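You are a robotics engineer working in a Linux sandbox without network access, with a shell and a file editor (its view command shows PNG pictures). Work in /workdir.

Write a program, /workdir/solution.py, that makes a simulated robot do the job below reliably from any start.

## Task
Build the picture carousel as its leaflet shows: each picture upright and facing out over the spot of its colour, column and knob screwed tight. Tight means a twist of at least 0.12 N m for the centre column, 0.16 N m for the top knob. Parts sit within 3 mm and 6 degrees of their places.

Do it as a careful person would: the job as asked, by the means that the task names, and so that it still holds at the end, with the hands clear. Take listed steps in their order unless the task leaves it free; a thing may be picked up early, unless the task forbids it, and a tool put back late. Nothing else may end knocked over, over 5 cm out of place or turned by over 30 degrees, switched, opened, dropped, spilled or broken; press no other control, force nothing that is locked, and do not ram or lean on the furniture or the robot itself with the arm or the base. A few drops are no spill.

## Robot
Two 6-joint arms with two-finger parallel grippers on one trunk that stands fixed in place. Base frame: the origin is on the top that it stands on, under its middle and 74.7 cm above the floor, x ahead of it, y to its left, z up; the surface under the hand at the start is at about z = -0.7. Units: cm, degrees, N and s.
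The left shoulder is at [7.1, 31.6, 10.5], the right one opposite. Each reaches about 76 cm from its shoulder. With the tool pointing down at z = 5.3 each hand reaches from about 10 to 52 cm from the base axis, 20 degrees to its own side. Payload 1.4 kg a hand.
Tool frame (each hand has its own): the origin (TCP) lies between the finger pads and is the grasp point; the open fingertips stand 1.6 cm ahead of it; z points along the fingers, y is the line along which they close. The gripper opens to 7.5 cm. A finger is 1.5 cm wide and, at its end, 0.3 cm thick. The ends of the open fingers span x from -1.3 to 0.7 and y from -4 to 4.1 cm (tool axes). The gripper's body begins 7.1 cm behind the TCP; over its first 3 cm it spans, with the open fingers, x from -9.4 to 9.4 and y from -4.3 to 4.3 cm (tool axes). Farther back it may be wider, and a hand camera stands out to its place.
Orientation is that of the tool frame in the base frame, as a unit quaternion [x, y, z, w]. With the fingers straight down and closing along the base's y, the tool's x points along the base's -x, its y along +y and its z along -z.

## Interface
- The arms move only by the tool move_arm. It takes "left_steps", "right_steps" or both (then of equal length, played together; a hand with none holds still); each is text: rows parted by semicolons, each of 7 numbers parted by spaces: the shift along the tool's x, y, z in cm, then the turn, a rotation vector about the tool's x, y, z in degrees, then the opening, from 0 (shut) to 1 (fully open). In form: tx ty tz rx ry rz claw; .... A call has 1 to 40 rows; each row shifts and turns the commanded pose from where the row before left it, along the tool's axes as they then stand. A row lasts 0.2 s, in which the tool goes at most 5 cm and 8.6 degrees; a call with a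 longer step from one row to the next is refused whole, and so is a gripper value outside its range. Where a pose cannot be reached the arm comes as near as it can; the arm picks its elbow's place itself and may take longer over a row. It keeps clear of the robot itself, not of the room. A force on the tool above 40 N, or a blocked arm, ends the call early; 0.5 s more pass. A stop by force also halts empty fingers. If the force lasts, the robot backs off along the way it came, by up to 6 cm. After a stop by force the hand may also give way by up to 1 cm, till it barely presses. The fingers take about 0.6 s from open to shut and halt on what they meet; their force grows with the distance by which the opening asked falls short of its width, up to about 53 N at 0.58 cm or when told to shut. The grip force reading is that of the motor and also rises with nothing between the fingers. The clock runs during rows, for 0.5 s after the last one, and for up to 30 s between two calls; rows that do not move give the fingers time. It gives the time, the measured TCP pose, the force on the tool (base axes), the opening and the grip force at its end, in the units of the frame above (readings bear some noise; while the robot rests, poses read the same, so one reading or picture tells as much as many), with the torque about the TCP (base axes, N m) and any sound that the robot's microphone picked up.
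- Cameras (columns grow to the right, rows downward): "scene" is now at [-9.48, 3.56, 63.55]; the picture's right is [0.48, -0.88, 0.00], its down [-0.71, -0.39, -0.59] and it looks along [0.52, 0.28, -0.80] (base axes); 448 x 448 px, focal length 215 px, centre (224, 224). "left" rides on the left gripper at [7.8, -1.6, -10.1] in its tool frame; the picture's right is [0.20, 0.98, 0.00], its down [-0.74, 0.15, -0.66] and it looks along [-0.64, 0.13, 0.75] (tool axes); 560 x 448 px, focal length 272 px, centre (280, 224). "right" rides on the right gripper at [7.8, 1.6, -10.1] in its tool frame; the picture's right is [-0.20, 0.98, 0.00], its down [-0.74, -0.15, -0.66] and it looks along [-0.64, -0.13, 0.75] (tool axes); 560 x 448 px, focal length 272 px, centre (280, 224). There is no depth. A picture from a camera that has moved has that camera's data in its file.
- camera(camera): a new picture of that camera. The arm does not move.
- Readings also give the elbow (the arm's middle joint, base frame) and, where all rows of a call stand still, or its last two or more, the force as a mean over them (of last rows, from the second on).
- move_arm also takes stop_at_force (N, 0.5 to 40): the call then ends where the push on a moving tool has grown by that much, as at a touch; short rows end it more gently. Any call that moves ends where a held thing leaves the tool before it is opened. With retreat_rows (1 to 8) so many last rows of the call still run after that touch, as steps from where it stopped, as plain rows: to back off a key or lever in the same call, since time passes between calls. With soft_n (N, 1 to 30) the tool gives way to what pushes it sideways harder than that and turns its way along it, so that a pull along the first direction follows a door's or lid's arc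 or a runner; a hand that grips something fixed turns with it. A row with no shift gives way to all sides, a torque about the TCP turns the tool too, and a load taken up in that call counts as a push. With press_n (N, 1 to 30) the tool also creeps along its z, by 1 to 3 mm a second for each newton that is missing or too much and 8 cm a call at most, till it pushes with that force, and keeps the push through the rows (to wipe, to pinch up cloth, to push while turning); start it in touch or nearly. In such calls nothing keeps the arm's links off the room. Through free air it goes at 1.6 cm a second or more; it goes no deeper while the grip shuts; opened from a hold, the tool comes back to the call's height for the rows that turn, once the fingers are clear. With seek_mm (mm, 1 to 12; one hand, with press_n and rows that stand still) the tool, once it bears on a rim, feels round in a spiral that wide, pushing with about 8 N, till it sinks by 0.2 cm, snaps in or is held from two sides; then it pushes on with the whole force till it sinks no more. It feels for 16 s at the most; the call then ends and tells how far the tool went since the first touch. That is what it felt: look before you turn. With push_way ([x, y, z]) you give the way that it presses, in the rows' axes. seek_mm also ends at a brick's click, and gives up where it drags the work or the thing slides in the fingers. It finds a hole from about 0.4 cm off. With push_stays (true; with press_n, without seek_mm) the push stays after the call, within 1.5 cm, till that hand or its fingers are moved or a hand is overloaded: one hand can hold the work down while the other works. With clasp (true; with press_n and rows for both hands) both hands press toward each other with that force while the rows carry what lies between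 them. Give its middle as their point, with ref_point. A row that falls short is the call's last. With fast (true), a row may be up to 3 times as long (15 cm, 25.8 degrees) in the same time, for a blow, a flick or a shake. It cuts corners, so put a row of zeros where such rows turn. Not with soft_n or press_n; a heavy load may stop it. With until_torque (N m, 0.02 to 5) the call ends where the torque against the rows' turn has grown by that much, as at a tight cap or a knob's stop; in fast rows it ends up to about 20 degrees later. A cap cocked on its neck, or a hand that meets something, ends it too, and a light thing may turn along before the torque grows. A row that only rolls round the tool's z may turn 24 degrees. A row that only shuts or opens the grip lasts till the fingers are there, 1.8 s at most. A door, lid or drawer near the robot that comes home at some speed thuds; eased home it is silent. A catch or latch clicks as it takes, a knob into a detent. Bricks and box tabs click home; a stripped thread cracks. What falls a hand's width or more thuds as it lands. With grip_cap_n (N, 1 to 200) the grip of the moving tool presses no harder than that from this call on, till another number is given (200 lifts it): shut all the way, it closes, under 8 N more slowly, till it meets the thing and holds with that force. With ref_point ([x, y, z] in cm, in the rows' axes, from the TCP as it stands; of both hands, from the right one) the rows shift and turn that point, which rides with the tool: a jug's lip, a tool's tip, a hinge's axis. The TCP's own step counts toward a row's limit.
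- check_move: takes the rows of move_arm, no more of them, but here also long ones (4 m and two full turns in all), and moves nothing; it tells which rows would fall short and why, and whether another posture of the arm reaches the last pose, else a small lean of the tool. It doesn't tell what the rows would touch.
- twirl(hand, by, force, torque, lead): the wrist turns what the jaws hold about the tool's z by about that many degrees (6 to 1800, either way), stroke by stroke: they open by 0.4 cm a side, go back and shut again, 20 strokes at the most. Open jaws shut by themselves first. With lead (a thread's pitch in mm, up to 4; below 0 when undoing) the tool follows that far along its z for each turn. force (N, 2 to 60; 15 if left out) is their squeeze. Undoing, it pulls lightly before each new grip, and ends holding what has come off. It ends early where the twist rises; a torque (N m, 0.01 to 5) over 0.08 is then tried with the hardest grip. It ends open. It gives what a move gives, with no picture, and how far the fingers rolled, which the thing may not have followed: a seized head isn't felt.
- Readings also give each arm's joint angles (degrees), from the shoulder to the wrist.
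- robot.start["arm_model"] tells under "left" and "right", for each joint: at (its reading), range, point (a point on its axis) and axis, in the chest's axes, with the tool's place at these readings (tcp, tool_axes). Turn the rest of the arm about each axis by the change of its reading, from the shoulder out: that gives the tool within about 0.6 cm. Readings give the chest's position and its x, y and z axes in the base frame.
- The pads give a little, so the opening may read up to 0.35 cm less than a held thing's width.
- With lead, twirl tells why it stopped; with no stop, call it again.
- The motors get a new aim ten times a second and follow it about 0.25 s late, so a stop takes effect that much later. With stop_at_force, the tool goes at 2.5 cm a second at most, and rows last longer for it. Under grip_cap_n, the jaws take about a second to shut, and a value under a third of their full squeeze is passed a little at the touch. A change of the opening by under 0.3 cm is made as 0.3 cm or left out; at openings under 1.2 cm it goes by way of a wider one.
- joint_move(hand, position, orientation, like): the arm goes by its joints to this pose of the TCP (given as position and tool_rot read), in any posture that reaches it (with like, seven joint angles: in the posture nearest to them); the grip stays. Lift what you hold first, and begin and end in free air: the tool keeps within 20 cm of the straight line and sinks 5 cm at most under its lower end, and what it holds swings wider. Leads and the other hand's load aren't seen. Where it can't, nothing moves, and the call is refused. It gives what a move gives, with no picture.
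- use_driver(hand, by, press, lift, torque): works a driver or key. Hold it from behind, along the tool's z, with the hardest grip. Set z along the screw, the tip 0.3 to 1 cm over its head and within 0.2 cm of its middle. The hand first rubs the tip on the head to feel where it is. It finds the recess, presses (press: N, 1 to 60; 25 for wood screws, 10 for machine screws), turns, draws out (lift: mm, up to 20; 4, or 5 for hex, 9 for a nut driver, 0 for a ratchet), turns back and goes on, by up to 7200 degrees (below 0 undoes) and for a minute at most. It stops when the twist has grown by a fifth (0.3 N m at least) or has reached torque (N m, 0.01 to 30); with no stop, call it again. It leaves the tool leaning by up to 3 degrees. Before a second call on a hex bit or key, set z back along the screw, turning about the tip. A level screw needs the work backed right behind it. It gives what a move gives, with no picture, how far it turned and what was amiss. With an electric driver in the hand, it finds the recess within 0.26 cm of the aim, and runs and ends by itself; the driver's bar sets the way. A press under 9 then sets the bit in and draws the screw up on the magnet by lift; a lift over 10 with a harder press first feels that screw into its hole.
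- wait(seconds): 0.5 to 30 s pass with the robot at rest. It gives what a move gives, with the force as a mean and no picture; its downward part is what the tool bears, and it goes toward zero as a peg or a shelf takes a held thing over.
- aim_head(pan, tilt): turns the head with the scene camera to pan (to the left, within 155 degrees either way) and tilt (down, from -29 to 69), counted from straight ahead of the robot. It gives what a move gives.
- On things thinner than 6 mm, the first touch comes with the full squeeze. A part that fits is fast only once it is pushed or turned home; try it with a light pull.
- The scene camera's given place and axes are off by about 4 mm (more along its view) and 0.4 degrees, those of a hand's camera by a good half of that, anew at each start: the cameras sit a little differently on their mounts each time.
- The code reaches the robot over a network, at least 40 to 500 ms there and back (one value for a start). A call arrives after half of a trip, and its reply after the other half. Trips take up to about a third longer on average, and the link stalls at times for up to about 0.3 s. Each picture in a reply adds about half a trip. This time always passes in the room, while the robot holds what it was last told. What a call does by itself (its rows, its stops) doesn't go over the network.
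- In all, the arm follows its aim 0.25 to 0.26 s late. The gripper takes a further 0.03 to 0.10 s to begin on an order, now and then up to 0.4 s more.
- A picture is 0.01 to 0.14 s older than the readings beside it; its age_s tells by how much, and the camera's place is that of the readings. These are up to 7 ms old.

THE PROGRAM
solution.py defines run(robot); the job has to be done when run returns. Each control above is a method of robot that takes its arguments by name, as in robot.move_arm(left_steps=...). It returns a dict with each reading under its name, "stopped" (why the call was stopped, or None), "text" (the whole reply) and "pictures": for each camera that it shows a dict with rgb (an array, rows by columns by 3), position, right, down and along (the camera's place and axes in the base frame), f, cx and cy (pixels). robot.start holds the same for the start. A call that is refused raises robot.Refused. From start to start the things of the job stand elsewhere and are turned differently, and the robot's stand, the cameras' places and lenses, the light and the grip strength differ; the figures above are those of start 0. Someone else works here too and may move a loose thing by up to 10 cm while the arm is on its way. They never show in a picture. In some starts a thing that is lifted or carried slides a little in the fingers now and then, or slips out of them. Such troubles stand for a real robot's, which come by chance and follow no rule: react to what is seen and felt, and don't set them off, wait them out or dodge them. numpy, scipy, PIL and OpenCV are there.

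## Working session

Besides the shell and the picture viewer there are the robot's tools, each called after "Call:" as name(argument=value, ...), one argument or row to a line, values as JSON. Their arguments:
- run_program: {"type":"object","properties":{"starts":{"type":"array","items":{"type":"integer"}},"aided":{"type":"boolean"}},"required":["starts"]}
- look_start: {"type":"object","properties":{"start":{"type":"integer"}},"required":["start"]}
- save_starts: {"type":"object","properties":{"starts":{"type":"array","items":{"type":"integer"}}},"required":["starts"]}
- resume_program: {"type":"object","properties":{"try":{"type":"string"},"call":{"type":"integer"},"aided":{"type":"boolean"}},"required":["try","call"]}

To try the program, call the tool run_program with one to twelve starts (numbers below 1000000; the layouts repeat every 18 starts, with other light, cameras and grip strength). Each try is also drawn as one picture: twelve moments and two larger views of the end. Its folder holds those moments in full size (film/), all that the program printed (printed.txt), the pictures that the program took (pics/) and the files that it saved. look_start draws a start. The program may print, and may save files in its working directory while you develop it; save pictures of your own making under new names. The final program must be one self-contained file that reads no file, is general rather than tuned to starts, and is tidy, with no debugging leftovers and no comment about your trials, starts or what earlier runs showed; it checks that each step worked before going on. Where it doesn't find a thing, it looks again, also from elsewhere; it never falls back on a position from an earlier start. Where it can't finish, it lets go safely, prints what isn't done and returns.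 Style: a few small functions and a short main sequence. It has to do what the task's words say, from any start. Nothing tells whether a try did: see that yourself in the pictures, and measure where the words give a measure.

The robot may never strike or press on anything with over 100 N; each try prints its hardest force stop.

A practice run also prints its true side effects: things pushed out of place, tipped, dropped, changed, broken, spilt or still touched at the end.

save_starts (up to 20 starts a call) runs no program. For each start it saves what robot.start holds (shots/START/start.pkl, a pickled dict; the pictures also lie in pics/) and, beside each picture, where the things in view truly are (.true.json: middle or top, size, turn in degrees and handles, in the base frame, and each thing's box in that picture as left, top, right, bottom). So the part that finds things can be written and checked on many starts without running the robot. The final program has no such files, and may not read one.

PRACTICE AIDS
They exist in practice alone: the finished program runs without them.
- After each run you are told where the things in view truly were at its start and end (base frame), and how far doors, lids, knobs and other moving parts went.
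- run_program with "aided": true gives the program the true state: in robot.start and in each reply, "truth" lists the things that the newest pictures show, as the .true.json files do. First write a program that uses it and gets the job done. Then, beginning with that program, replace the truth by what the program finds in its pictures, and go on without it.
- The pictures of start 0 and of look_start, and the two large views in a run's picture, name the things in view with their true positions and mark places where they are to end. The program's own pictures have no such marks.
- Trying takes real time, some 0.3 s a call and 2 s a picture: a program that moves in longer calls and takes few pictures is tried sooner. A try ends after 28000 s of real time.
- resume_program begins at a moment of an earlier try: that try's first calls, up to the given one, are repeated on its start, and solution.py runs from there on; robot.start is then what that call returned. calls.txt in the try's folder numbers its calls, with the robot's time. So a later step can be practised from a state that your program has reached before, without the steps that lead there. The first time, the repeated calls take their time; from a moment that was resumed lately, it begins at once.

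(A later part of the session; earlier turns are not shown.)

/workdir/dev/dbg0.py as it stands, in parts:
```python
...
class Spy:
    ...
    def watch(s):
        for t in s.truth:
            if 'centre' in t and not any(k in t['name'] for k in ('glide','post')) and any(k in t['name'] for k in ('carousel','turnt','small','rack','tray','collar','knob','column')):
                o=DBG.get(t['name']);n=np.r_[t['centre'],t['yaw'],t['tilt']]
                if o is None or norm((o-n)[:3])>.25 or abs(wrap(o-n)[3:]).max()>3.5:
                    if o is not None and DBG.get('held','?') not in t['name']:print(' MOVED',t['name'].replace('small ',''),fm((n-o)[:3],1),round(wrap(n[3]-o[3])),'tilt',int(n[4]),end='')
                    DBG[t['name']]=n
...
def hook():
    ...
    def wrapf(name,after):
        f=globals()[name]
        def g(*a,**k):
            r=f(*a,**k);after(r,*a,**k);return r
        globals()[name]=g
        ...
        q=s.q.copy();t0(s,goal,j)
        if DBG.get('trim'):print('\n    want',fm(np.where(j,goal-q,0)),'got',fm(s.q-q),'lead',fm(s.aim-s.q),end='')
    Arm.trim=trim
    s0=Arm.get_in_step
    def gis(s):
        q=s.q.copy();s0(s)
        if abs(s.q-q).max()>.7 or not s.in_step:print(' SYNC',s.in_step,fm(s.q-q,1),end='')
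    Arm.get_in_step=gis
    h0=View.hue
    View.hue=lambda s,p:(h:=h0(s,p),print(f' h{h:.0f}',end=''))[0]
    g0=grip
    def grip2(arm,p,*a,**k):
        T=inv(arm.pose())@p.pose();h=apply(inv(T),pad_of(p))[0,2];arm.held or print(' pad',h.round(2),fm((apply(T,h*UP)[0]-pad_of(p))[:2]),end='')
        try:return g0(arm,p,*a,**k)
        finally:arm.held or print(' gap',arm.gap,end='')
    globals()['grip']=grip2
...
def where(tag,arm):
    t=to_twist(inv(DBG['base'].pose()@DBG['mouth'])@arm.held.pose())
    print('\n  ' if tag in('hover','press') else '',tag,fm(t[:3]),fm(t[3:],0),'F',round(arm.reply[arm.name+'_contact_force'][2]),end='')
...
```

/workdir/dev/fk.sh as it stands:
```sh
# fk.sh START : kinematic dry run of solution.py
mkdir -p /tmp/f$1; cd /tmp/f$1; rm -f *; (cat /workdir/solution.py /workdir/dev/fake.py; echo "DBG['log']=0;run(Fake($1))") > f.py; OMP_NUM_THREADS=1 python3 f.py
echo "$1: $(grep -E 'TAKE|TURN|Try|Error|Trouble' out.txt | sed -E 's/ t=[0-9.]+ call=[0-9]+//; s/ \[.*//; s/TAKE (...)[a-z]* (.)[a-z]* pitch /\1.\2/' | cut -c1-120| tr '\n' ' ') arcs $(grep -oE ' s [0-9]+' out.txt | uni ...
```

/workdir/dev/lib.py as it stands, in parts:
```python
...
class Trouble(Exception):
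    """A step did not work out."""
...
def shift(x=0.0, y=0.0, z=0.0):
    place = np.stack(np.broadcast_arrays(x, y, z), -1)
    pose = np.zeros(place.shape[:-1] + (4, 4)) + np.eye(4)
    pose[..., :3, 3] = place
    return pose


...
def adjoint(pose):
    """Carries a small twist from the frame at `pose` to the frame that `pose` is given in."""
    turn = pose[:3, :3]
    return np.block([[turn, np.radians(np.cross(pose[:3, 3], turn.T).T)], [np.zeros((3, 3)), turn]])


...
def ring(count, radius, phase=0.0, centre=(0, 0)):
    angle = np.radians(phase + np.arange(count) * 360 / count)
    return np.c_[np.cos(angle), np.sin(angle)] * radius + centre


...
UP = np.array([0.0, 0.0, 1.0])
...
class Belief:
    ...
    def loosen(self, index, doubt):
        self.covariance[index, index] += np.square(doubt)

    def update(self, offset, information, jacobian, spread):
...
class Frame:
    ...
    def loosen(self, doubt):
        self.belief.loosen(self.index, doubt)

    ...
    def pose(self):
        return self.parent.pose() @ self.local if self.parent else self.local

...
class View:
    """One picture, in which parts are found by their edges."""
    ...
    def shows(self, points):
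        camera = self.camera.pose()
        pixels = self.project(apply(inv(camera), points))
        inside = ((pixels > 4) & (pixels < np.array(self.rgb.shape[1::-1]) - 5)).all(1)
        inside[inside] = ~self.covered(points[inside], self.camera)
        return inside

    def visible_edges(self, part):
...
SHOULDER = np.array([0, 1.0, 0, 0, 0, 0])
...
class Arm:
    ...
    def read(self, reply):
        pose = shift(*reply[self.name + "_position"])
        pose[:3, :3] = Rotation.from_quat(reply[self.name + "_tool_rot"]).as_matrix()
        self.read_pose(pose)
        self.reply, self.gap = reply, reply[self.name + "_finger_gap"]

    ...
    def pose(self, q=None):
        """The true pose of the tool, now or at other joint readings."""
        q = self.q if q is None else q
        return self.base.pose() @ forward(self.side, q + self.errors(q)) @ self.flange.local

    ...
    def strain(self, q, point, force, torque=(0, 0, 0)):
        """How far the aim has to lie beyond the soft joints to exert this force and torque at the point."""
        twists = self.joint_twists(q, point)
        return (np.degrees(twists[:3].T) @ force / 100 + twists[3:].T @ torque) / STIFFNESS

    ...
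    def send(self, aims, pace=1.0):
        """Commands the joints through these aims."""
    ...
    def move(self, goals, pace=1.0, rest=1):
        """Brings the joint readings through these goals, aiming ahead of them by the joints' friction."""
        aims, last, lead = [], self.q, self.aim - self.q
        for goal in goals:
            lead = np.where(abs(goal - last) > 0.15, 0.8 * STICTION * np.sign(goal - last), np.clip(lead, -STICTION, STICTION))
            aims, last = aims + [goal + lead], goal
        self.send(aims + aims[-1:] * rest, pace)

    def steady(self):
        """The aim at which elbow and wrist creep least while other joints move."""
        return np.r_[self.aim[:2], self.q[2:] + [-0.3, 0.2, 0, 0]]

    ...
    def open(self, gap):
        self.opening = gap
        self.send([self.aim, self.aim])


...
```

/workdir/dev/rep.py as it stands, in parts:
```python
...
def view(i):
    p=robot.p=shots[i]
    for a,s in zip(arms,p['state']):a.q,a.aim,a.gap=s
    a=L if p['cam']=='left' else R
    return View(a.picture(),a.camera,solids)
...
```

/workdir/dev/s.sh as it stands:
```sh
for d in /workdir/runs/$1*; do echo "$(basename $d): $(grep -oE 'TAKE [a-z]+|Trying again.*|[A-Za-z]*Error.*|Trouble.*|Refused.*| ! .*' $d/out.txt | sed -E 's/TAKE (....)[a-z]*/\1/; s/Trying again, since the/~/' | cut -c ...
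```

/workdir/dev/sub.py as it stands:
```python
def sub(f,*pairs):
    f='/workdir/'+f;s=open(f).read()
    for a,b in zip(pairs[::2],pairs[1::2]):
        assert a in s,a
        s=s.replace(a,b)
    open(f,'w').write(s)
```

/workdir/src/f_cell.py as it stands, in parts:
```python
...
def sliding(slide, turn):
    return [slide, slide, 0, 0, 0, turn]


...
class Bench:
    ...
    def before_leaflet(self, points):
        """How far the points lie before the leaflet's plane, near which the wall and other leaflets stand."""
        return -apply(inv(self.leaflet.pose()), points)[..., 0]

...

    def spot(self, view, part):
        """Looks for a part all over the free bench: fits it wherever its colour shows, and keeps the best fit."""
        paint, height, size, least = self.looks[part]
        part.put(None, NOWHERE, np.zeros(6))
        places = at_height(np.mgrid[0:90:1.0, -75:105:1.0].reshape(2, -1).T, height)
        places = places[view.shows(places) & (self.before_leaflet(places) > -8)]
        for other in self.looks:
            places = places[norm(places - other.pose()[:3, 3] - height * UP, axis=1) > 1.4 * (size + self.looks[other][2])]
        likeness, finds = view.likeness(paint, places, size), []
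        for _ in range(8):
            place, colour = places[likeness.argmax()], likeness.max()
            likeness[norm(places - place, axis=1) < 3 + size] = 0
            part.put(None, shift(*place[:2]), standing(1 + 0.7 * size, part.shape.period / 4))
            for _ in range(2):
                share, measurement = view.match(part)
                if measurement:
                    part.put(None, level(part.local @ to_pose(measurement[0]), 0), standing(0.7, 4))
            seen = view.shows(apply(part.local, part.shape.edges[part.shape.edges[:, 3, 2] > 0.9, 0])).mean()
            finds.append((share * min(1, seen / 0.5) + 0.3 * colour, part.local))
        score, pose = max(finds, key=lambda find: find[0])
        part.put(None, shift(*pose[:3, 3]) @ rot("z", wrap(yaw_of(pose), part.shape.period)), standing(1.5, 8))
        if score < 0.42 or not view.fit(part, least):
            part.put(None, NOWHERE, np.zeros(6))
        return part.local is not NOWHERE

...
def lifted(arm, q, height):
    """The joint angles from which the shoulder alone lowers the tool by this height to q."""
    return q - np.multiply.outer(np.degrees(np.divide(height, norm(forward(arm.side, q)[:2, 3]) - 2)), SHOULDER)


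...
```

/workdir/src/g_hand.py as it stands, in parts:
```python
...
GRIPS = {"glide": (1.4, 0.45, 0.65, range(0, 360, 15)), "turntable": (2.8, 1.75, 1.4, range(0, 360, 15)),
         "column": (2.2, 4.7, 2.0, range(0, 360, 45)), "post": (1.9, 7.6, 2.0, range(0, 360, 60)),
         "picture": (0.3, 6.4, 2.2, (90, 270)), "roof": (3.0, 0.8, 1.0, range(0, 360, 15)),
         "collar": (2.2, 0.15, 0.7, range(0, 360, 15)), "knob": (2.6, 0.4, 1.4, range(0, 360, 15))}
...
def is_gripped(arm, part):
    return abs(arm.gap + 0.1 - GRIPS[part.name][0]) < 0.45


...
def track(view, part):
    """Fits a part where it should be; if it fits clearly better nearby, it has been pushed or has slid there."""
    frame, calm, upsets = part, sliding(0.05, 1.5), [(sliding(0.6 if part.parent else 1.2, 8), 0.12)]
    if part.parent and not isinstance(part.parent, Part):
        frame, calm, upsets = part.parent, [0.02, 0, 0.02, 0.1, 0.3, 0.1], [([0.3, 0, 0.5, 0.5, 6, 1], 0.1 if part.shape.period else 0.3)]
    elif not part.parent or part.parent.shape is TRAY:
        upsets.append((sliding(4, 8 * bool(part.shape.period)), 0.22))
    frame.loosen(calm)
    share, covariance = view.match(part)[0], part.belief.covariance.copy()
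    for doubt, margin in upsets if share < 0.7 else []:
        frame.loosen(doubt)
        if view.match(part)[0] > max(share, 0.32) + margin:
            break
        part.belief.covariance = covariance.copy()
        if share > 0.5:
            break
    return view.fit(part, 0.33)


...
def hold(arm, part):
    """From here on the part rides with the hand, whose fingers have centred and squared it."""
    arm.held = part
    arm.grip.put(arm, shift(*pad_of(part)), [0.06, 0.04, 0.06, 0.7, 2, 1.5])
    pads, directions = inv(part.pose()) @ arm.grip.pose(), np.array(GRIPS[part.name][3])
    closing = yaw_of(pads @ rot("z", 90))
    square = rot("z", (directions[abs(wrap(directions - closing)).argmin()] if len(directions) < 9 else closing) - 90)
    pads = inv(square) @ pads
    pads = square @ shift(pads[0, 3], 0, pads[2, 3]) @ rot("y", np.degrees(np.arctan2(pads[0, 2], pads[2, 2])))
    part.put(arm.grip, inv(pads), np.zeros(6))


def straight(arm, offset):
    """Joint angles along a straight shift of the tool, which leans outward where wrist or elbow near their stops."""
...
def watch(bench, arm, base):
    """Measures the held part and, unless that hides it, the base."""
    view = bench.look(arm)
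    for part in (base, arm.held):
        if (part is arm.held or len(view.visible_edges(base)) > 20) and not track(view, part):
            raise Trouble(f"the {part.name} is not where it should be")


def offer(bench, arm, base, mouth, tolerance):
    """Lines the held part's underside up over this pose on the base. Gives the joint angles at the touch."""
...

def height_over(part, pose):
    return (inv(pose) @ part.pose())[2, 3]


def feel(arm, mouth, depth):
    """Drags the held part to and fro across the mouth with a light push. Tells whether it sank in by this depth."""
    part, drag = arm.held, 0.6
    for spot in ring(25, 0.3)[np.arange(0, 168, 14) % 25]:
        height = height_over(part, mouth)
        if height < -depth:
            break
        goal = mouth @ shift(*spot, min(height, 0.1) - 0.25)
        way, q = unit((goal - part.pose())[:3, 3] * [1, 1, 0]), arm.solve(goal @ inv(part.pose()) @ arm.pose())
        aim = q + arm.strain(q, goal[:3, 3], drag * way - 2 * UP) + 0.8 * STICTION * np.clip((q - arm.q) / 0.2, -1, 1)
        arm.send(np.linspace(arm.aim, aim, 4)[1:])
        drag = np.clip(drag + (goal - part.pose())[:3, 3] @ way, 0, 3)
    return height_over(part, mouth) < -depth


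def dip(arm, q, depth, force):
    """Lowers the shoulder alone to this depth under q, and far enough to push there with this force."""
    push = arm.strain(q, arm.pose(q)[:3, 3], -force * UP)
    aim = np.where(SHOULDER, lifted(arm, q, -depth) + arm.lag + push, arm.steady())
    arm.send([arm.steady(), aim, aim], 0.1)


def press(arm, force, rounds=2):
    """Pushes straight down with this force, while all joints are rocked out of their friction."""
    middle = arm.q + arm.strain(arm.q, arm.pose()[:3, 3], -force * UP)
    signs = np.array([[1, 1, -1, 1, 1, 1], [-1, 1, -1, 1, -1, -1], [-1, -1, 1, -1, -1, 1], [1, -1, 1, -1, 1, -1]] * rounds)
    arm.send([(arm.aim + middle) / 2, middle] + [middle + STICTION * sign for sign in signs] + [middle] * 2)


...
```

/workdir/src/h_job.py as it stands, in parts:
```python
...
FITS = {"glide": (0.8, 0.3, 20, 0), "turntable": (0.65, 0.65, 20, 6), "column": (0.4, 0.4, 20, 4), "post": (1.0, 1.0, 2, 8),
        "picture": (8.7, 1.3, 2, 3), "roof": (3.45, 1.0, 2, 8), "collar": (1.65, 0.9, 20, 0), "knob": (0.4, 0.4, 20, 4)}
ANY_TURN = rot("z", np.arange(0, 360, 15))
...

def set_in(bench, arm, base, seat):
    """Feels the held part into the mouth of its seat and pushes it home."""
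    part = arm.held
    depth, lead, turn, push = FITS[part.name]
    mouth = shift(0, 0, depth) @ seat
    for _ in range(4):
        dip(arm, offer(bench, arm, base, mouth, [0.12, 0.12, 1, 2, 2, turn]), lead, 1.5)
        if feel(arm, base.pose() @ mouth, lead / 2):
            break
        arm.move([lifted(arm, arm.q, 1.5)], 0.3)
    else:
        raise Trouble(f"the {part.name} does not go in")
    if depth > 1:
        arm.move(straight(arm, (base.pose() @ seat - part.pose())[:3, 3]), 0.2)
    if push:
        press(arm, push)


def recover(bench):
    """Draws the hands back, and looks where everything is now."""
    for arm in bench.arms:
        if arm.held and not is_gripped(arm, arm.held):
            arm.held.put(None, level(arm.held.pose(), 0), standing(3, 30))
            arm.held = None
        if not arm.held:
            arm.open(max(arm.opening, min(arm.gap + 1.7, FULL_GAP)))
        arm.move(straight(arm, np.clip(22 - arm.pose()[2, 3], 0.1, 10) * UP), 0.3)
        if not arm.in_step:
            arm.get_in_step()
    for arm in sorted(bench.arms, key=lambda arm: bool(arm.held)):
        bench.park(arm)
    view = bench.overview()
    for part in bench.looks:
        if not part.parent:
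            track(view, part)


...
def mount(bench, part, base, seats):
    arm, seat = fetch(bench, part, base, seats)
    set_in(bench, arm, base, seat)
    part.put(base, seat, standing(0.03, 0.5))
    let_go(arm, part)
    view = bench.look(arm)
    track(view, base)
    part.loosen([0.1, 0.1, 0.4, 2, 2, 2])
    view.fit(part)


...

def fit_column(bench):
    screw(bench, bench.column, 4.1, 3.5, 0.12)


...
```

```bash
cd /workdir/dev; python3 - <<'E'
from sub import sub
s=open('../src/g_hand.py').read()
a=s.index('def dip(');b=s.index('def press(')
s=s[:a]+'''def dip(arm, q, depth):
    """Lowers the shoulder alone, bit by bit, to this depth under q or till the held part bears on something."""
    push = arm.strain(q, arm.pose(q)[:3, 3], -1.5 * UP)
    for sink in np.linspace(0, depth, int(depth / 0.45) + 2)[1:]:
        aim, height = np.where(SHOULDER, lifted(arm, q, -sink) + arm.lag + push, arm.steady()), arm.pose()[2, 3]
        arm.send([arm.steady(), aim, aim], 0.1)
        if arm.pose()[2, 3] > height - 0.12:
            return


def touch(part, base, rim):
    """Tells the filter that the held part rests at the height of this pose on the base."""
    base.loosen([0, 0, 0.15, 0, 0, 0])
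    part.parent.loosen([0.1, 0, 0.1, 0, 0, 0])
    jacobian = (adjoint(inv(part.pose())) @ (part.jacobian() - base.jacobian()))[2:3]
    spread = jacobian @ part.belief.covariance @ jacobian.T
    part.belief.update([-height_over(part, base.pose() @ rim)], np.eye(1) / 0.03 ** 2, jacobian, spread)


'''+s[b:]
open('../src/g_hand.py','w').write(s)
sub('src/g_hand.py','"roof": (3.0, 0.8, 1.0, range(0, 360, 15))','"roof": (2.7, 0.8, 1.0, range(30, 360, 60))',
'    return abs(arm.gap + 0.1 - GRIPS[part.name][0]) < 0.45','    return arm.gap > 0.1 and abs(arm.gap + 0.1 - GRIPS[part.name][0]) < 0.4',
'    arm.held = part\n','    arm.held, arm.in_step = part, False\n',
'''[([0.3, 0, 0.5, 0.5, 6, 1], 0.1 if part.shape.period else 0.3)]
''','''[([0.3, 0, 0.5, 0.5, 6, 1], 0.3)]
        if part.shape.period:
            upsets = [(upsets[0][0], 0.1), ([0.5, 0, 1, 1, 14, 8], 0.2)]
''',
'''    for part in (base, arm.held):
        if (part is arm.held or len(view.visible_edges(base)) > 20) and not track(view, part):
            raise Trouble(f"the {part.name} is not where it should be")
''','''    if len(view.visible_edges(base)) > 20 and not track(view, base):
        raise Trouble(f"the {base.name} is not where it was")
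    if not is_gripped(arm, arm.held) or not track(view, arm.held) and arm.held.shape.period:
        raise Trouble(f"the {arm.held.name} has slipped")
''','part, drag = arm.held, 0.6','part, drag = arm.held, 0.8','ring(25, 0.3)[np.arange(0, 168, 14) % 25]','ring(13, 0.3)[np.arange(0, 49, 7) % 13]',
'drag * way - 2 * UP','drag * way - 1.3 * UP','np.clip(drag + (goal - part.pose())[:3, 3] @ way, 0, 3)','np.clip(drag + 1.3 * (goal - part.pose())[:3, 3] @ way, 0, 2.5)')
s=open('../src/h_job.py').read()
a=s.index('def set_in(');b=s.index('def recover(')
s=s[:a]+'''def enter(bench, arm, base, mouth):
    """Feels the held part into the mouth of its seat."""
    part = arm.held
    _, lead, turn, _ = FITS[part.name]
    if part in (bench.column, bench.knob):  # they sink in so little that the height of the stud has to be felt first
        dip(arm, offer(bench, arm, base, shift(0.65) @ mouth, [0.2, 0.2, 1, 2, 2, turn]), 1.0)
        touch(part, base, mouth)
        arm.move([lifted(arm, arm.q, 1.5)], 0.3)
    for _ in range(7):
        dip(arm, offer(bench, arm, base, mouth, [0.12, 0.12, 1, 2, 2, turn]), lead)
        if part in (bench.turntable, bench.roof, bench.collar) and height_over(part, base.pose() @ mouth) > -lead / 2:
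            touch(part, base, mouth)
        if feel(arm, base.pose() @ mouth, lead / 2):
            return
        arm.move([lifted(arm, arm.q, 1.5)], 0.3)
    raise Trouble(f"the {part.name} does not go in")


def set_in(bench, arm, base, seat):
    """Enters the held part into its seat and pushes it home."""
    part = arm.held
    depth, _, _, push = FITS[part.name]
    enter(bench, arm, base, shift(0, 0, depth) @ seat)
    if depth > 1:
        arm.move(straight(arm, (base.pose() @ seat - part.pose())[:3, 3]), 0.2)
    for force in push * np.array([1, 1.4, 1.8]) if push else []:
        press(arm, force)
        if height_over(part, base.pose() @ seat) < 0.2:
            return


'''+s[b:]
open('../src/h_job.py','w').write(s)
sub('src/h_job.py','"picture": (8.7, 1.3, 2, 3), "roof": (3.45, 1.0, 2, 8), "collar": (1.65, 0.9, 20, 0)','"picture": (8.7, 1.3, 2, 6), "roof": (3.45, 1.3, 2, 8), "collar": (1.65, 1.2, 20, 2)',
'''    part.loosen([0.1, 0.1, 0.4, 2, 2, 2])''','''    part.loosen([0.05, 0.05, 0.8, 1, 1, 1])''','''def fit_column(bench):
''','''def fit_column(bench):
    bench.column.loosen(sliding(0.3, 15))
''')
sub('src/f_cell.py','''        places = places[view.shows(places) & (self.before_leaflet(places) > -8)]
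        for other in self.looks:
            places = places[norm(places - other.pose()[:3, 3] - height * UP, axis=1) > 1.4 * (size + self.looks[other][2])]
''','''        places = places[view.shows(places) & self.has_room(part, places)]
''','''            finds.append((share * min(1, seen / 0.5) + 0.3 * colour, part.local))''','''            finds.append(((share * min(1, seen / 0.5) + 0.3 * colour) * self.has_room(part, part.local[:3, 3]), part.local))''',
'''    def spot(self''','''    def has_room(self, part, places):
        """Which places are not taken by the leaflet or by the things found so far."""
        apart = [norm(places * [1, 1, 0] - other.pose()[:3, 3], axis=-1) > 1.4 * (self.looks[part][2] + self.looks[other][2])
                 for other in self.looks if other is not part]
        return np.all(apart, 0) & (self.before_leaflet(places) > -8)

    def spot(self''')
sub('dev/dbg0.py',"any(k in t['name'] for k in ('glide','post')) and any(k in t['name'] for k in ('carousel','turnt','small','rack','tray','collar','knob','column'))","any(k in t['name'] for k in ('glide','grooved')) and any(k in t['name'] for k in ('carousel','turnt','small','rack','tray','collar','knob','column')) and (t['centre'][2]-t['size'][2]/2<1.5 or 'turnt' in t['name'])",
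"    h0=View.hue","    wrapf('touch',lambda *a:print(' TOUCH',end=''))\n    h0=View.hue","abs(s.q-q).max()>.7","abs(s.q-q).max()>1.2")
sub('dev/fake.py',"def height_over","def touch(*a):pass\ndef is_gripped(*a):return True\ndef height_over")
E
cd ..; sh dev/go.sh e13 -; sh dev/fk.sh 0
```

```text
0: gli.l10 gli.l10 gli.l10 tur.l10 col.l10 pos.l10 pos.l10 pos.l10 pos.l10 pos.l15 pos.l15 col.l10 col.l10 TURNED -100 pic.l15 col.l5 col.l5 TURNED -120 pic.r25 pic.l15 col.l5 TURNED -60 pic.l15 col.l5 TURNED -60 pic.l25 col.l5 TURNED -60 pic.l15 roo.l15 col.l15 kno.l20  arcs  s 17 s 31 s 10 s 19
```

Call:
run_program(
  starts=[1,7,4,48,2,3,5,6],
  aided=true,
)

```text
start 1: the program ran to its end; ended at 2044 s after 1139 calls; force stops 0; side effects: pc blue is still touched; picture: runs/032_start1/film.png
truly, at the start (base frame, cm): carousel foot middle [35.1, 10.1, 1.1], turned -65.0 degrees; nylon glide middle [44.6, -7.9, 0.6], turned 85.0 degrees; nylon glide middle [44.3, -11.5, 0.6], turned 85.0 degrees; turntable middle [30.6, 32.6, 1.9], turned -10.0 degrees; grooved post middle [47.9, 31.2, 5.4], turned -66.0 degrees; grooved post middle [47.3, 26.5, 5.4], turned -66.0 degrees; grooved post middle [46.8, 21.7, 5.4], turned -66.0 degrees; grooved post middle [52.6, 30.7, 5.4], turned -66.0 degrees; grooved post middle [52.1, 25.9, 5.4], turned -66.0 degrees; grooved post middle [51.6, 21.2, 5.4], turned -66.0 degrees; small red picture middle [29.3, -16.2, 4.4], turned -96.0 degrees; small yellow picture middle [24.2, -6.7, 4.4], turned -96.0 degrees; small green picture middle [36.5, -8.1, 4.4], turned -96.0 degrees; small blue picture middle [23.2, -15.5, 4.4], turned -96.0 degrees; small orange picture middle [35.5, -16.9, 4.4], turned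 -96.0 degrees; small purple picture middle [30.3, -7.4, 4.4], turned -96.0 degrees
truly, at the end (base frame, cm): turntable middle [35.2, 10.1, 4.2], turned 31.0 degrees; grooved post middle [29.9, 6.4, 8.0], turned 91.0 degrees; grooved post middle [29.3, 13.8, 8.2], turned 31.0 degrees; grooved post middle [35.0, 17.0, 8.0], turned 91.0 degrees; grooved post middle [41.0, 6.8, 7.9], turned 91.0 degrees; grooved post middle [40.9, 13.5, 7.9], turned 30.0 degrees; grooved post middle [35.3, 3.5, 7.9], turned 151.0 degrees; small red picture middle [38.1, 15.2, 8.0], turned 149.0 degrees; small yellow picture middle [32.2, 15.4, 8.0], turned -151.0 degrees; small green picture middle [30.0, 10.2, 9.4], turned -90.0 degrees; small blue picture middle [32.4, 5.7, 17.7], turned -30.0 degrees; small orange picture middle [35.5, -16.9, 4.4], turned -96.0 degrees; small purple picture middle [30.3, -7.4, 4.4], turned -96.0 degrees; brass collar middle [43.9, -12.9, 0.5], turned 83.0 degrees; centre column middle [35.2, 10.1, 10.7], turned -91.0 degrees; top knob middle [43.4, -17.1, 1.1], turned -97.0 degrees

start 7: the program ran to its end; ended at 2088 s after 1077 calls; force stops 0; side effects: none; picture: runs/032_start7/film.png
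truly, at the start (base frame, cm): carousel foot middle [23.2, -2.4, 1.0], turned 8.0 degrees; nylon glide middle [41.3, -10.5, 0.4], turned 81.0 degrees; nylon glide middle [40.7, -14.0, 0.4], turned 81.0 degrees; nylon glide middle [40.1, -17.6, 0.4], turned 81.0 degrees; turntable middle [24.8, 19.0, 1.7], turned 146.0 degrees; grooved post middle [44.7, 20.0, 5.3], turned -67.0 degrees; grooved post middle [44.2, 15.2, 5.3], turned -67.0 degrees; grooved post middle [43.6, 10.4, 5.3], turned -67.0 degrees; grooved post middle [49.5, 19.4, 5.3], turned -67.0 degrees; grooved post middle [49.0, 14.6, 5.3], turned -67.0 degrees; grooved post middle [48.4, 9.9, 5.3], turned -67.0 degrees; small red picture middle [26.1, -27.4, 4.2], turned -97.0 degrees; small yellow picture middle [20.9, -17.9, 4.2], turned -97.0 degrees; small green picture middle [33.2, -19.4, 4.2], turned -97.0 degrees; small blue picture middle [19.9, -26.7, 4.2], turned -97.0 degrees; small orange picture middle [32.2, -28.1, 4.2], turned -97.0 degrees
truly, at the end (base frame, cm): turntable middle [23.2, -2.4, 4.0], turned 32.0 degrees; grooved post middle [29.0, -5.5, 7.7], turned -148.0 degrees; grooved post middle [23.6, -9.4, 7.8], turned -87.0 degrees; grooved post middle [28.8, 1.1, 7.7], turned -88.0 degrees; grooved post middle [17.1, -5.9, 7.8], turned -148.0 degrees; grooved post middle [16.9, 0.6, 7.8], turned -88.0 degrees; small green picture middle [17.0, -2.7, 7.9], turned -89.0 degrees; small blue picture middle [20.2, -7.9, 8.7], turned -31.0 degrees; small orange picture middle [26.9, -8.0, 7.9], turned 21.0 degrees; small purple picture middle [28.9, -2.2, 7.9], turned 91.0 degrees; carousel roof middle [23.1, -2.3, 13.6], turned -149.0 degrees; brass collar middle [23.1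, -2.3, 15.0], turned -97.0 degrees; centre column middle [23.2, -2.4, 10.5], turned 165.0 degrees; top knob middle [23.2, -2.4, 16.4], turned -34.0 degrees

start 4: the program ran to its end; ended at 304 s after 169 calls; force stops 0; side effects: none; picture: runs/032_start4/film.png
truly, at the start (base frame, cm): carousel foot middle [27.7, 29.6, 0.8], turned 92.0 degrees; turntable middle [19.8, 51.2, 1.5], turned -16.0 degrees; grooved post middle [44.3, 55.8, 5.1], turned -63.0 degrees; grooved post middle [44.1, 51.0, 5.1], turned -63.0 degrees; grooved post middle [43.8, 46.2, 5.1], turned -63.0 degrees; grooved post middle [49.1, 55.5, 5.1], turned -63.0 degrees; grooved post middle [48.9, 50.7, 5.1], turned -63.0 degrees; grooved post middle [48.6, 45.9, 5.1], turned -63.0 degrees; small red picture middle [28.6, 7.4, 4.0], turned -93.0 degrees; small yellow picture middle [22.9, 16.5, 4.0], turned -93.0 degrees; small green picture middle [35.2, 15.8, 4.0], turned -93.0 degrees; small blue picture middle [22.4, 7.7, 4.0], turned -93.0 degrees; small orange picture middle [34.8, 7.0, 4.0], turned -93.0 degrees; small purple picture middle [29.1, 16.1, 4.0], turned -93.0 degrees; carousel roof middle [14.7, 73.6, 0.2], turned -101.0 degrees; brass collar middle [42.8, 14.3, 0.1], turned 93.0 degrees
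truly, at the end (base frame, cm): turntable middle [27.6, 29.6, 3.8], turned -73.0 degrees; grooved post middle [44.3, 55.8, 5.1], turned -63.0 degrees; grooved post middle [44.1, 51.0, 5.1], turned -63.0 degrees; grooved post middle [43.8, 46.2, 5.1], turned -63.0 degrees; grooved post middle [49.1, 55.5, 5.1], turned -63.0 degrees; grooved post middle [48.9, 50.7, 5.1], turned -63.0 degrees; grooved post middle [48.6, 45.9, 5.1], turned -63.0 degrees; small red picture middle [28.6, 7.4, 4.0], turned -93.0 degrees; small yellow picture middle [22.9, 16.5, 4.0], turned -93.0 degrees; small green picture middle [35.2, 15.8, 4.0], turned -93.0 degrees; small blue picture middle [22.4, 7.7, 4.0], turned -93.0 degrees; small orange picture middle [34.8, 7.0, 4.0], turned -93.0 degrees; small purple picture middle [29.1, 16.1, 4.0], turned -93.0 degrees; carousel roof middle [14.7, 73.6, 0.2], turned -101.0 degrees; brass collar middle [42.8, 14.3, 0.1], turned 93.0 degrees; centre column middle [51.4, 61.1, 4.5], turned -95.0 degrees

start 48: the program ran to its end; ended at 1368 s after 817 calls; force stops 0; side effects: pc roof is still touched; picture: runs/032_start48/film.png
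truly, at the start (base frame, cm): carousel foot middle [22.2, 39.3, 1.2], turned 130.0 degrees; turntable middle [11.0, 60.6, 2.0], turned 73.0 degrees; grooved post middle [37.9, 64.3, 5.5], turned -57.0 degrees; grooved post middle [38.2, 59.5, 5.5], turned -57.0 degrees; grooved post middle [38.5, 54.7, 5.5], turned -57.0 degrees; grooved post middle [43.0, 59.8, 5.5], turned -57.0 degrees; grooved post middle [43.3, 55.0, 5.5], turned -57.0 degrees; small red picture middle [27.8, 14.4, 4.5], turned -87.0 degrees; small yellow picture middle [21.0, 22.8, 4.5], turned -87.0 degrees; small green picture middle [33.4, 23.6, 4.5], turned -87.0 degrees; small blue picture middle [21.6, 14.0, 4.5], turned -87.0 degrees; small orange picture middle [33.9, 14.8, 4.5], turned -87.0 degrees; small purple picture middle [27.2, 23.2, 4.5], turned -87.0 degrees; carousel roof middle [28.4, 84.5, 0.7], turned -170.0 degrees; centre column middle [34.1, 72.0, 4.9], turned -52.0 degrees; top knob middle [41.4, 17.8, 1.2], turned -88.0 degrees
truly, at the end (base frame, cm): turntable middle [22.1, 39.3, 4.3], turned -20.0 degrees; grooved post middle [28.3, 37.0, 8.0], turned -21.0 degrees; grooved post middle [21.0, 45.9, 8.0], turned -21.0 degrees; grooved post middle [23.6, 32.3, 8.2], turned 40.0 degrees; grooved post middle [16.7, 35.2, 8.1], turned -20.0 degrees; grooved post middle [15.7, 41.7, 8.0], turned 40.0 degrees; small red picture middle [27.8, 40.3, 8.1], turned 100.0 degrees; small green picture middle [18.4, 43.8, 8.1], turned -142.0 degrees; small blue picture middle [16.2, 38.5, 8.2], turned -82.0 degrees; small orange picture middle [20.3, 33.8, 9.0], turned -23.0 degrees; small purple picture middle [25.5, 35.2, 8.1], turned 31.0 degrees; carousel roof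 middle [21.4, 38.9, 17.7], turned 160.0 degrees; centre column middle [22.1, 39.3, 10.8], turned -105.0 degrees; top knob middle [41.4, 17.8, 1.2], turned -88.0 degrees; fittings tray middle [41.1, 25.3, 0.4], turned -88.0 degrees; carousel leaflet middle [57.8, 45.8, 13.0], turned -86.0 degrees

start 2: the program ran to its end; ended at 1952 s after 1079 calls; force stops 0; side effects: pc purple is still touched; picture: runs/032_start2/film.png
truly, at the start (base frame, cm): carousel foot middle [23.8, 17.2, 1.3], turned -122.0 degrees; turntable middle [24.8, 35.8, 2.1], turned -89.0 degrees; grooved post middle [38.7, 40.8, 5.6], turned -63.0 degrees; grooved post middle [38.5, 36.0, 5.6], turned -63.0 degrees; grooved post middle [38.2, 31.3, 5.6], turned -63.0 degrees; grooved post middle [43.5, 40.6, 5.6], turned -63.0 degrees; grooved post middle [43.3, 35.8, 5.6], turned -63.0 degrees; grooved post middle [43.0, 31.0, 5.6], turned -63.0 degrees; small red picture middle [22.8, -7.5, 4.5], turned -93.0 degrees; small yellow picture middle [17.1, 1.6, 4.5], turned -93.0 degrees; small green picture middle [29.5, 0.9, 4.5], turned -93.0 degrees; small blue picture middle [16.6, -7.1, 4.5], turned -93.0 degrees; small orange picture middle [29.0, -7.9, 4.5], turned -93.0 degrees; small purple picture middle [23.3, 1.3, 4.5], turned -93.0 degrees; carousel roof middle [27.8, 59.2, 0.7], turned -3.0 degrees; brass collar middle [39.0, -7.1, 0.7], turned 88.0 degrees
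truly, at the end (base frame, cm): turntable middle [23.8, 17.2, 4.3], turned -115.0 degrees; grooved post middle [20.1, 23.1, 8.2], turned 5.0 degrees; grooved post middle [30.4, 17.9, 8.1], turned 4.0 degrees; grooved post middle [26.6, 23.5, 8.1], turned -55.0 degrees; grooved post middle [21.0, 11.2, 8.1], turned 6.0 degrees; grooved post middle [17.4, 16.0, 8.2], turned -55.0 degrees; grooved post middle [27.6, 11.8, 8.1], turned -55.0 degrees; small red picture middle [24.3, 11.5, 8.2], turned 5.0 degrees; small yellow picture middle [28.9, 14.8, 8.2], turned 64.0 degrees; small green picture middle [28.6, 20.6, 8.2], turned 124.0 degrees; small blue picture middle [23.4, 23.3, 8.2], turned -176.0 degrees; small orange picture middle [18.8, 18.8, 8.8], turned -116.0 degrees; small purple picture middle [19.1, 14.5, 18.6], turned -55.0 degrees; carousel roof middle [27.8, 59.2, 0.7], turned -3.0 degrees; brass collar middle [39.0, -7.1, 0.7], turned 88.0 degrees; centre column middle [23.8, 17.2, 10.9], turned -170.0 degrees

start 3: the program ran to its end; ended at 1334 s after 819 calls; force stops 0; side effects: none; picture: runs/032_start3/film.png
truly, at the start (base frame, cm): carousel foot middle [18.8, 9.0, 1.3], turned -30.0 degrees; nylon glide middle [43.5, -7.7, 0.8], turned 83.0 degrees; turntable middle [30.2, 31.3, 2.1], turned -95.0 degrees; grooved post middle [43.3, 35.8, 5.6], turned -61.0 degrees; grooved post middle [43.2, 31.0, 5.6], turned -61.0 degrees; grooved post middle [43.0, 26.2, 5.6], turned -61.0 degrees; grooved post middle [48.1, 35.7, 5.6], turned -61.0 degrees; grooved post middle [48.0, 30.9, 5.6], turned -61.0 degrees; grooved post middle [47.8, 26.1, 5.6], turned -61.0 degrees; small red picture middle [29.0,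 -13.1, 4.5], turned -91.0 degrees; small yellow picture middle [23.0, -4.2, 4.5], turned -91.0 degrees; small green picture middle [35.4, -4.4, 4.5], turned -91.0 degrees; small blue picture middle [22.8, -12.9, 4.5], turned -91.0 degrees; small orange picture middle [35.2, -13.2, 4.5], turned -91.0 degrees; small purple picture middle [29.2, -4.3, 4.5], turned -91.0 degrees; carousel roof middle [28.3, 53.7, 0.7], turned 168.0 degrees
truly, at the end (base frame, cm): turntable middle [18.8, 9.0, 4.3], turned -114.0 degrees; grooved post middle [21.6, 15.4, 8.1], turned 66.0 degrees; grooved post middle [15.1, 14.8, 8.2], turned 6.0 degrees; grooved post middle [16.2, 3.0, 8.1], turned 6.0 degrees; grooved post middle [12.0, 7.9, 8.2], turned 67.0 degrees; small yellow picture middle [13.5, 11.3, 8.8], turned -116.0 degrees; small blue picture middle [18.4, 15.1, 8.3], turned -175.0 degrees; small purple picture middle [14.6, 5.8, 8.2], turned -63.0 degrees; carousel roof middle [18.9, 9.1, 14.2], turned 61.0 degrees; brass collar middle [18.9, 9.1, 15.6], turned 137.0 degrees; centre column middle [18.8, 9.0, 10.9], turned -29.0 degrees; top knob middle [20.3, 4.2, 15.2], turned 47.0 degrees

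start 5: the program ran to its end; ended at 1696 s after 990 calls; force stops 0; side effects: none; picture: runs/032_start5/film.png
truly, at the start (base frame, cm): carousel foot middle [25.9, -0.1, 1.1], turned 10.0 degrees; nylon glide middle [41.8, -9.7, 0.5], turned 98.0 degrees; nylon glide middle [42.3, -13.2, 0.5], turned 98.0 degrees; turntable middle [22.0, 24.7, 1.8], turned 19.0 degrees; grooved post middle [40.1, 27.0, 5.4], turned -59.0 degrees; grooved post middle [40.1, 22.2, 5.4], turned -59.0 degrees; grooved post middle [40.2, 17.4, 5.4], turned -59.0 degrees; grooved post middle [44.9, 27.0, 5.4], turned -59.0 degrees; grooved post middle [44.9, 22.2, 5.4], turned -59.0 degrees; grooved post middle [45.0, 17.4, 5.4], turned -59.0 degrees; small red picture middle [27.7, -22.4, 4.3], turned -89.0 degrees; small yellow picture middle [21.4, -13.7, 4.3], turned -89.0 degrees; small green picture middle [33.8, -13.5, 4.3], turned -89.0 degrees; small blue picture middle [21.5, -22.5, 4.3], turned -89.0 degrees; small orange picture middle [33.9, -22.3, 4.3], turned -89.0 degrees; small purple picture middle [27.6, -13.6, 4.3], turned -89.0 degrees
truly, at the end (base frame, cm): turntable middle [25.9, 0.0, 4.1], turned 116.0 degrees; grooved post middle [22.1, -5.4, 7.8], turned 116.0 degrees; grooved post middle [19.3, 0.5, 7.8], turned 176.0 degrees; grooved post middle [23.0, 5.9, 7.8], turned 116.0 degrees; grooved post middle [32.4, -0.5, 7.8], turned -124.0 degrees; small red picture middle [21.2, 3.2, 8.0], turned -124.0 degrees; small yellow picture middle [20.7, -2.4, 8.0], turned -65.0 degrees; carousel roof middle [25.9, 0.0, 13.3], turned -64.0 degrees; brass collar middle [25.9, 0.0, 14.7], turned 34.0 degrees; centre column middle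 [25.9, 0.0, 10.7], turned -25.0 degrees; top knob middle [25.9, 0.0, 16.1], turned -63.0 degrees

start 6: the program ran to its end; ended at 785 s after 382 calls; force stops 0; side effects: none; picture: runs/032_start6/film.png
truly, at the start (base frame, cm): carousel foot middle [38.7, 10.0, 0.9], turned -147.0 degrees; nylon glide middle [43.8, -8.0, 0.3], turned 85.0 degrees; nylon glide middle [43.5, -11.6, 0.3], turned 85.0 degrees; nylon glide middle [43.2, -15.2, 0.3], turned 85.0 degrees; turntable middle [22.9, 31.0, 1.6], turned -166.0 degrees; grooved post middle [45.3, 31.8, 5.2], turned -65.0 degrees; grooved post middle [44.9, 27.0, 5.2], turned -65.0 degrees; grooved post middle [44.5, 22.2, 5.2], turned -65.0 degrees; grooved post middle [50.1, 31.4, 5.2], turned -65.0 degrees; grooved post middle [49.7, 26.6, 5.2], turned -65.0 degrees; grooved post middle [49.3, 21.8, 5.2], turned -65.0 degrees; small red picture middle [28.2, -16.2, 4.1], turned -95.0 degrees; small yellow picture middle [22.8, -6.9, 4.1], turned -95.0 degrees; small green picture middle [35.1, -7.9, 4.1], turned -95.0 degrees; small blue picture middle [22.0, -15.7, 4.1], turned -95.0 degrees; small orange picture middle [34.4, -16.7, 4.1], turned -95.0 degrees
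truly, at the end (base frame, cm): carousel foot middle [38.7, 10.0, 0.9], turned -147.0 degrees; nylon glide middle [42.7, 9.1, 1.9], turned 119.0 degrees; nylon glide middle [37.7, 13.9, 1.9], turned 94.0 degrees; nylon glide middle [43.4, -9.0, 0.3], turned 85.0 degrees; turntable middle [22.9, 31.0, 1.6], turned -166.0 degrees; grooved post middle [45.3, 31.8, 5.2], turned -65.0 degrees; grooved post middle [44.9, 27.0, 5.2], turned -65.0 degrees; grooved post middle [44.5, 22.2, 5.2], turned -65.0 degrees; grooved post middle [50.1, 31.4, 5.2], turned -65.0 degrees; grooved post middle [49.7, 26.6, 5.2], turned -65.0 degrees; grooved post middle [49.3, 21.8, 5.2], turned -65.0 degrees; small red picture middle [28.2, -16.2, 4.1], turned -95.0 degrees; small yellow picture middle [22.8, -6.9, 4.1], turned -95.0 degrees; small green picture middle [35.1, -7.9, 4.1], turned -95.0 degrees; small blue picture middle [22.0, -15.7, 4.1], turned -95.0 degrees; small orange picture middle [34.4, -16.7, 4.1], turned -95.0 degrees
```

```bash
cd /workdir; sh dev/s.sh 032
```

```text
032_start1: 2 glid ~ glide is not where it was. 2 glid turn colu 6 post pict colu pict colu pict colu pict 3 ~ picture does not go in. Trouble: the picture does not go in 
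032_start2: 3 glid turn colu 6 post 2 pict 2 colu 2 pict 2 colu pict colu pict 3 ~ picture does not go in. Trouble: the picture does not go in 
032_start3: 3 glid turn colu 6 post 2 pict colu pict colu pict colu pict colu pict roof coll knob ~ knob is not in the fingers. 2 ~ knob is out of reach. Trouble: the knob is out of reach 
032_start4: 3 glid turn 3 ~ column is out of reach. Trouble: the column is out of reach 
032_start48: 3 glid turn ! move_arm stopped in row 4 (left hand): the held thing left the tool; the commanded pose is now the measured turn colu 6 post pict colu pict colu pict colu pict colu pict colu pict roof 3 ~ turntable is not where it was. Trouble: the turntable is not where it was 
032_start5: 3 glid turn colu 6 post colu pict colu 2 pict 2 colu pict colu pict colu pict roof coll knob 
032_start6: glid 2 ~ glide does not go in. glid ! move_arm stopped in row 1 (left hand): the held thing left the tool; the commanded pose is now the measured 2 ~ glide is out of reach. Trouble: the glide is out of reach 
032_start7: 3 glid turn colu 6 post 2 colu 2 pict 2 colu 3 pict ~ picture does not go in. 2 colu pict roof 3 ~ turntable is not where it was. coll knob 
```

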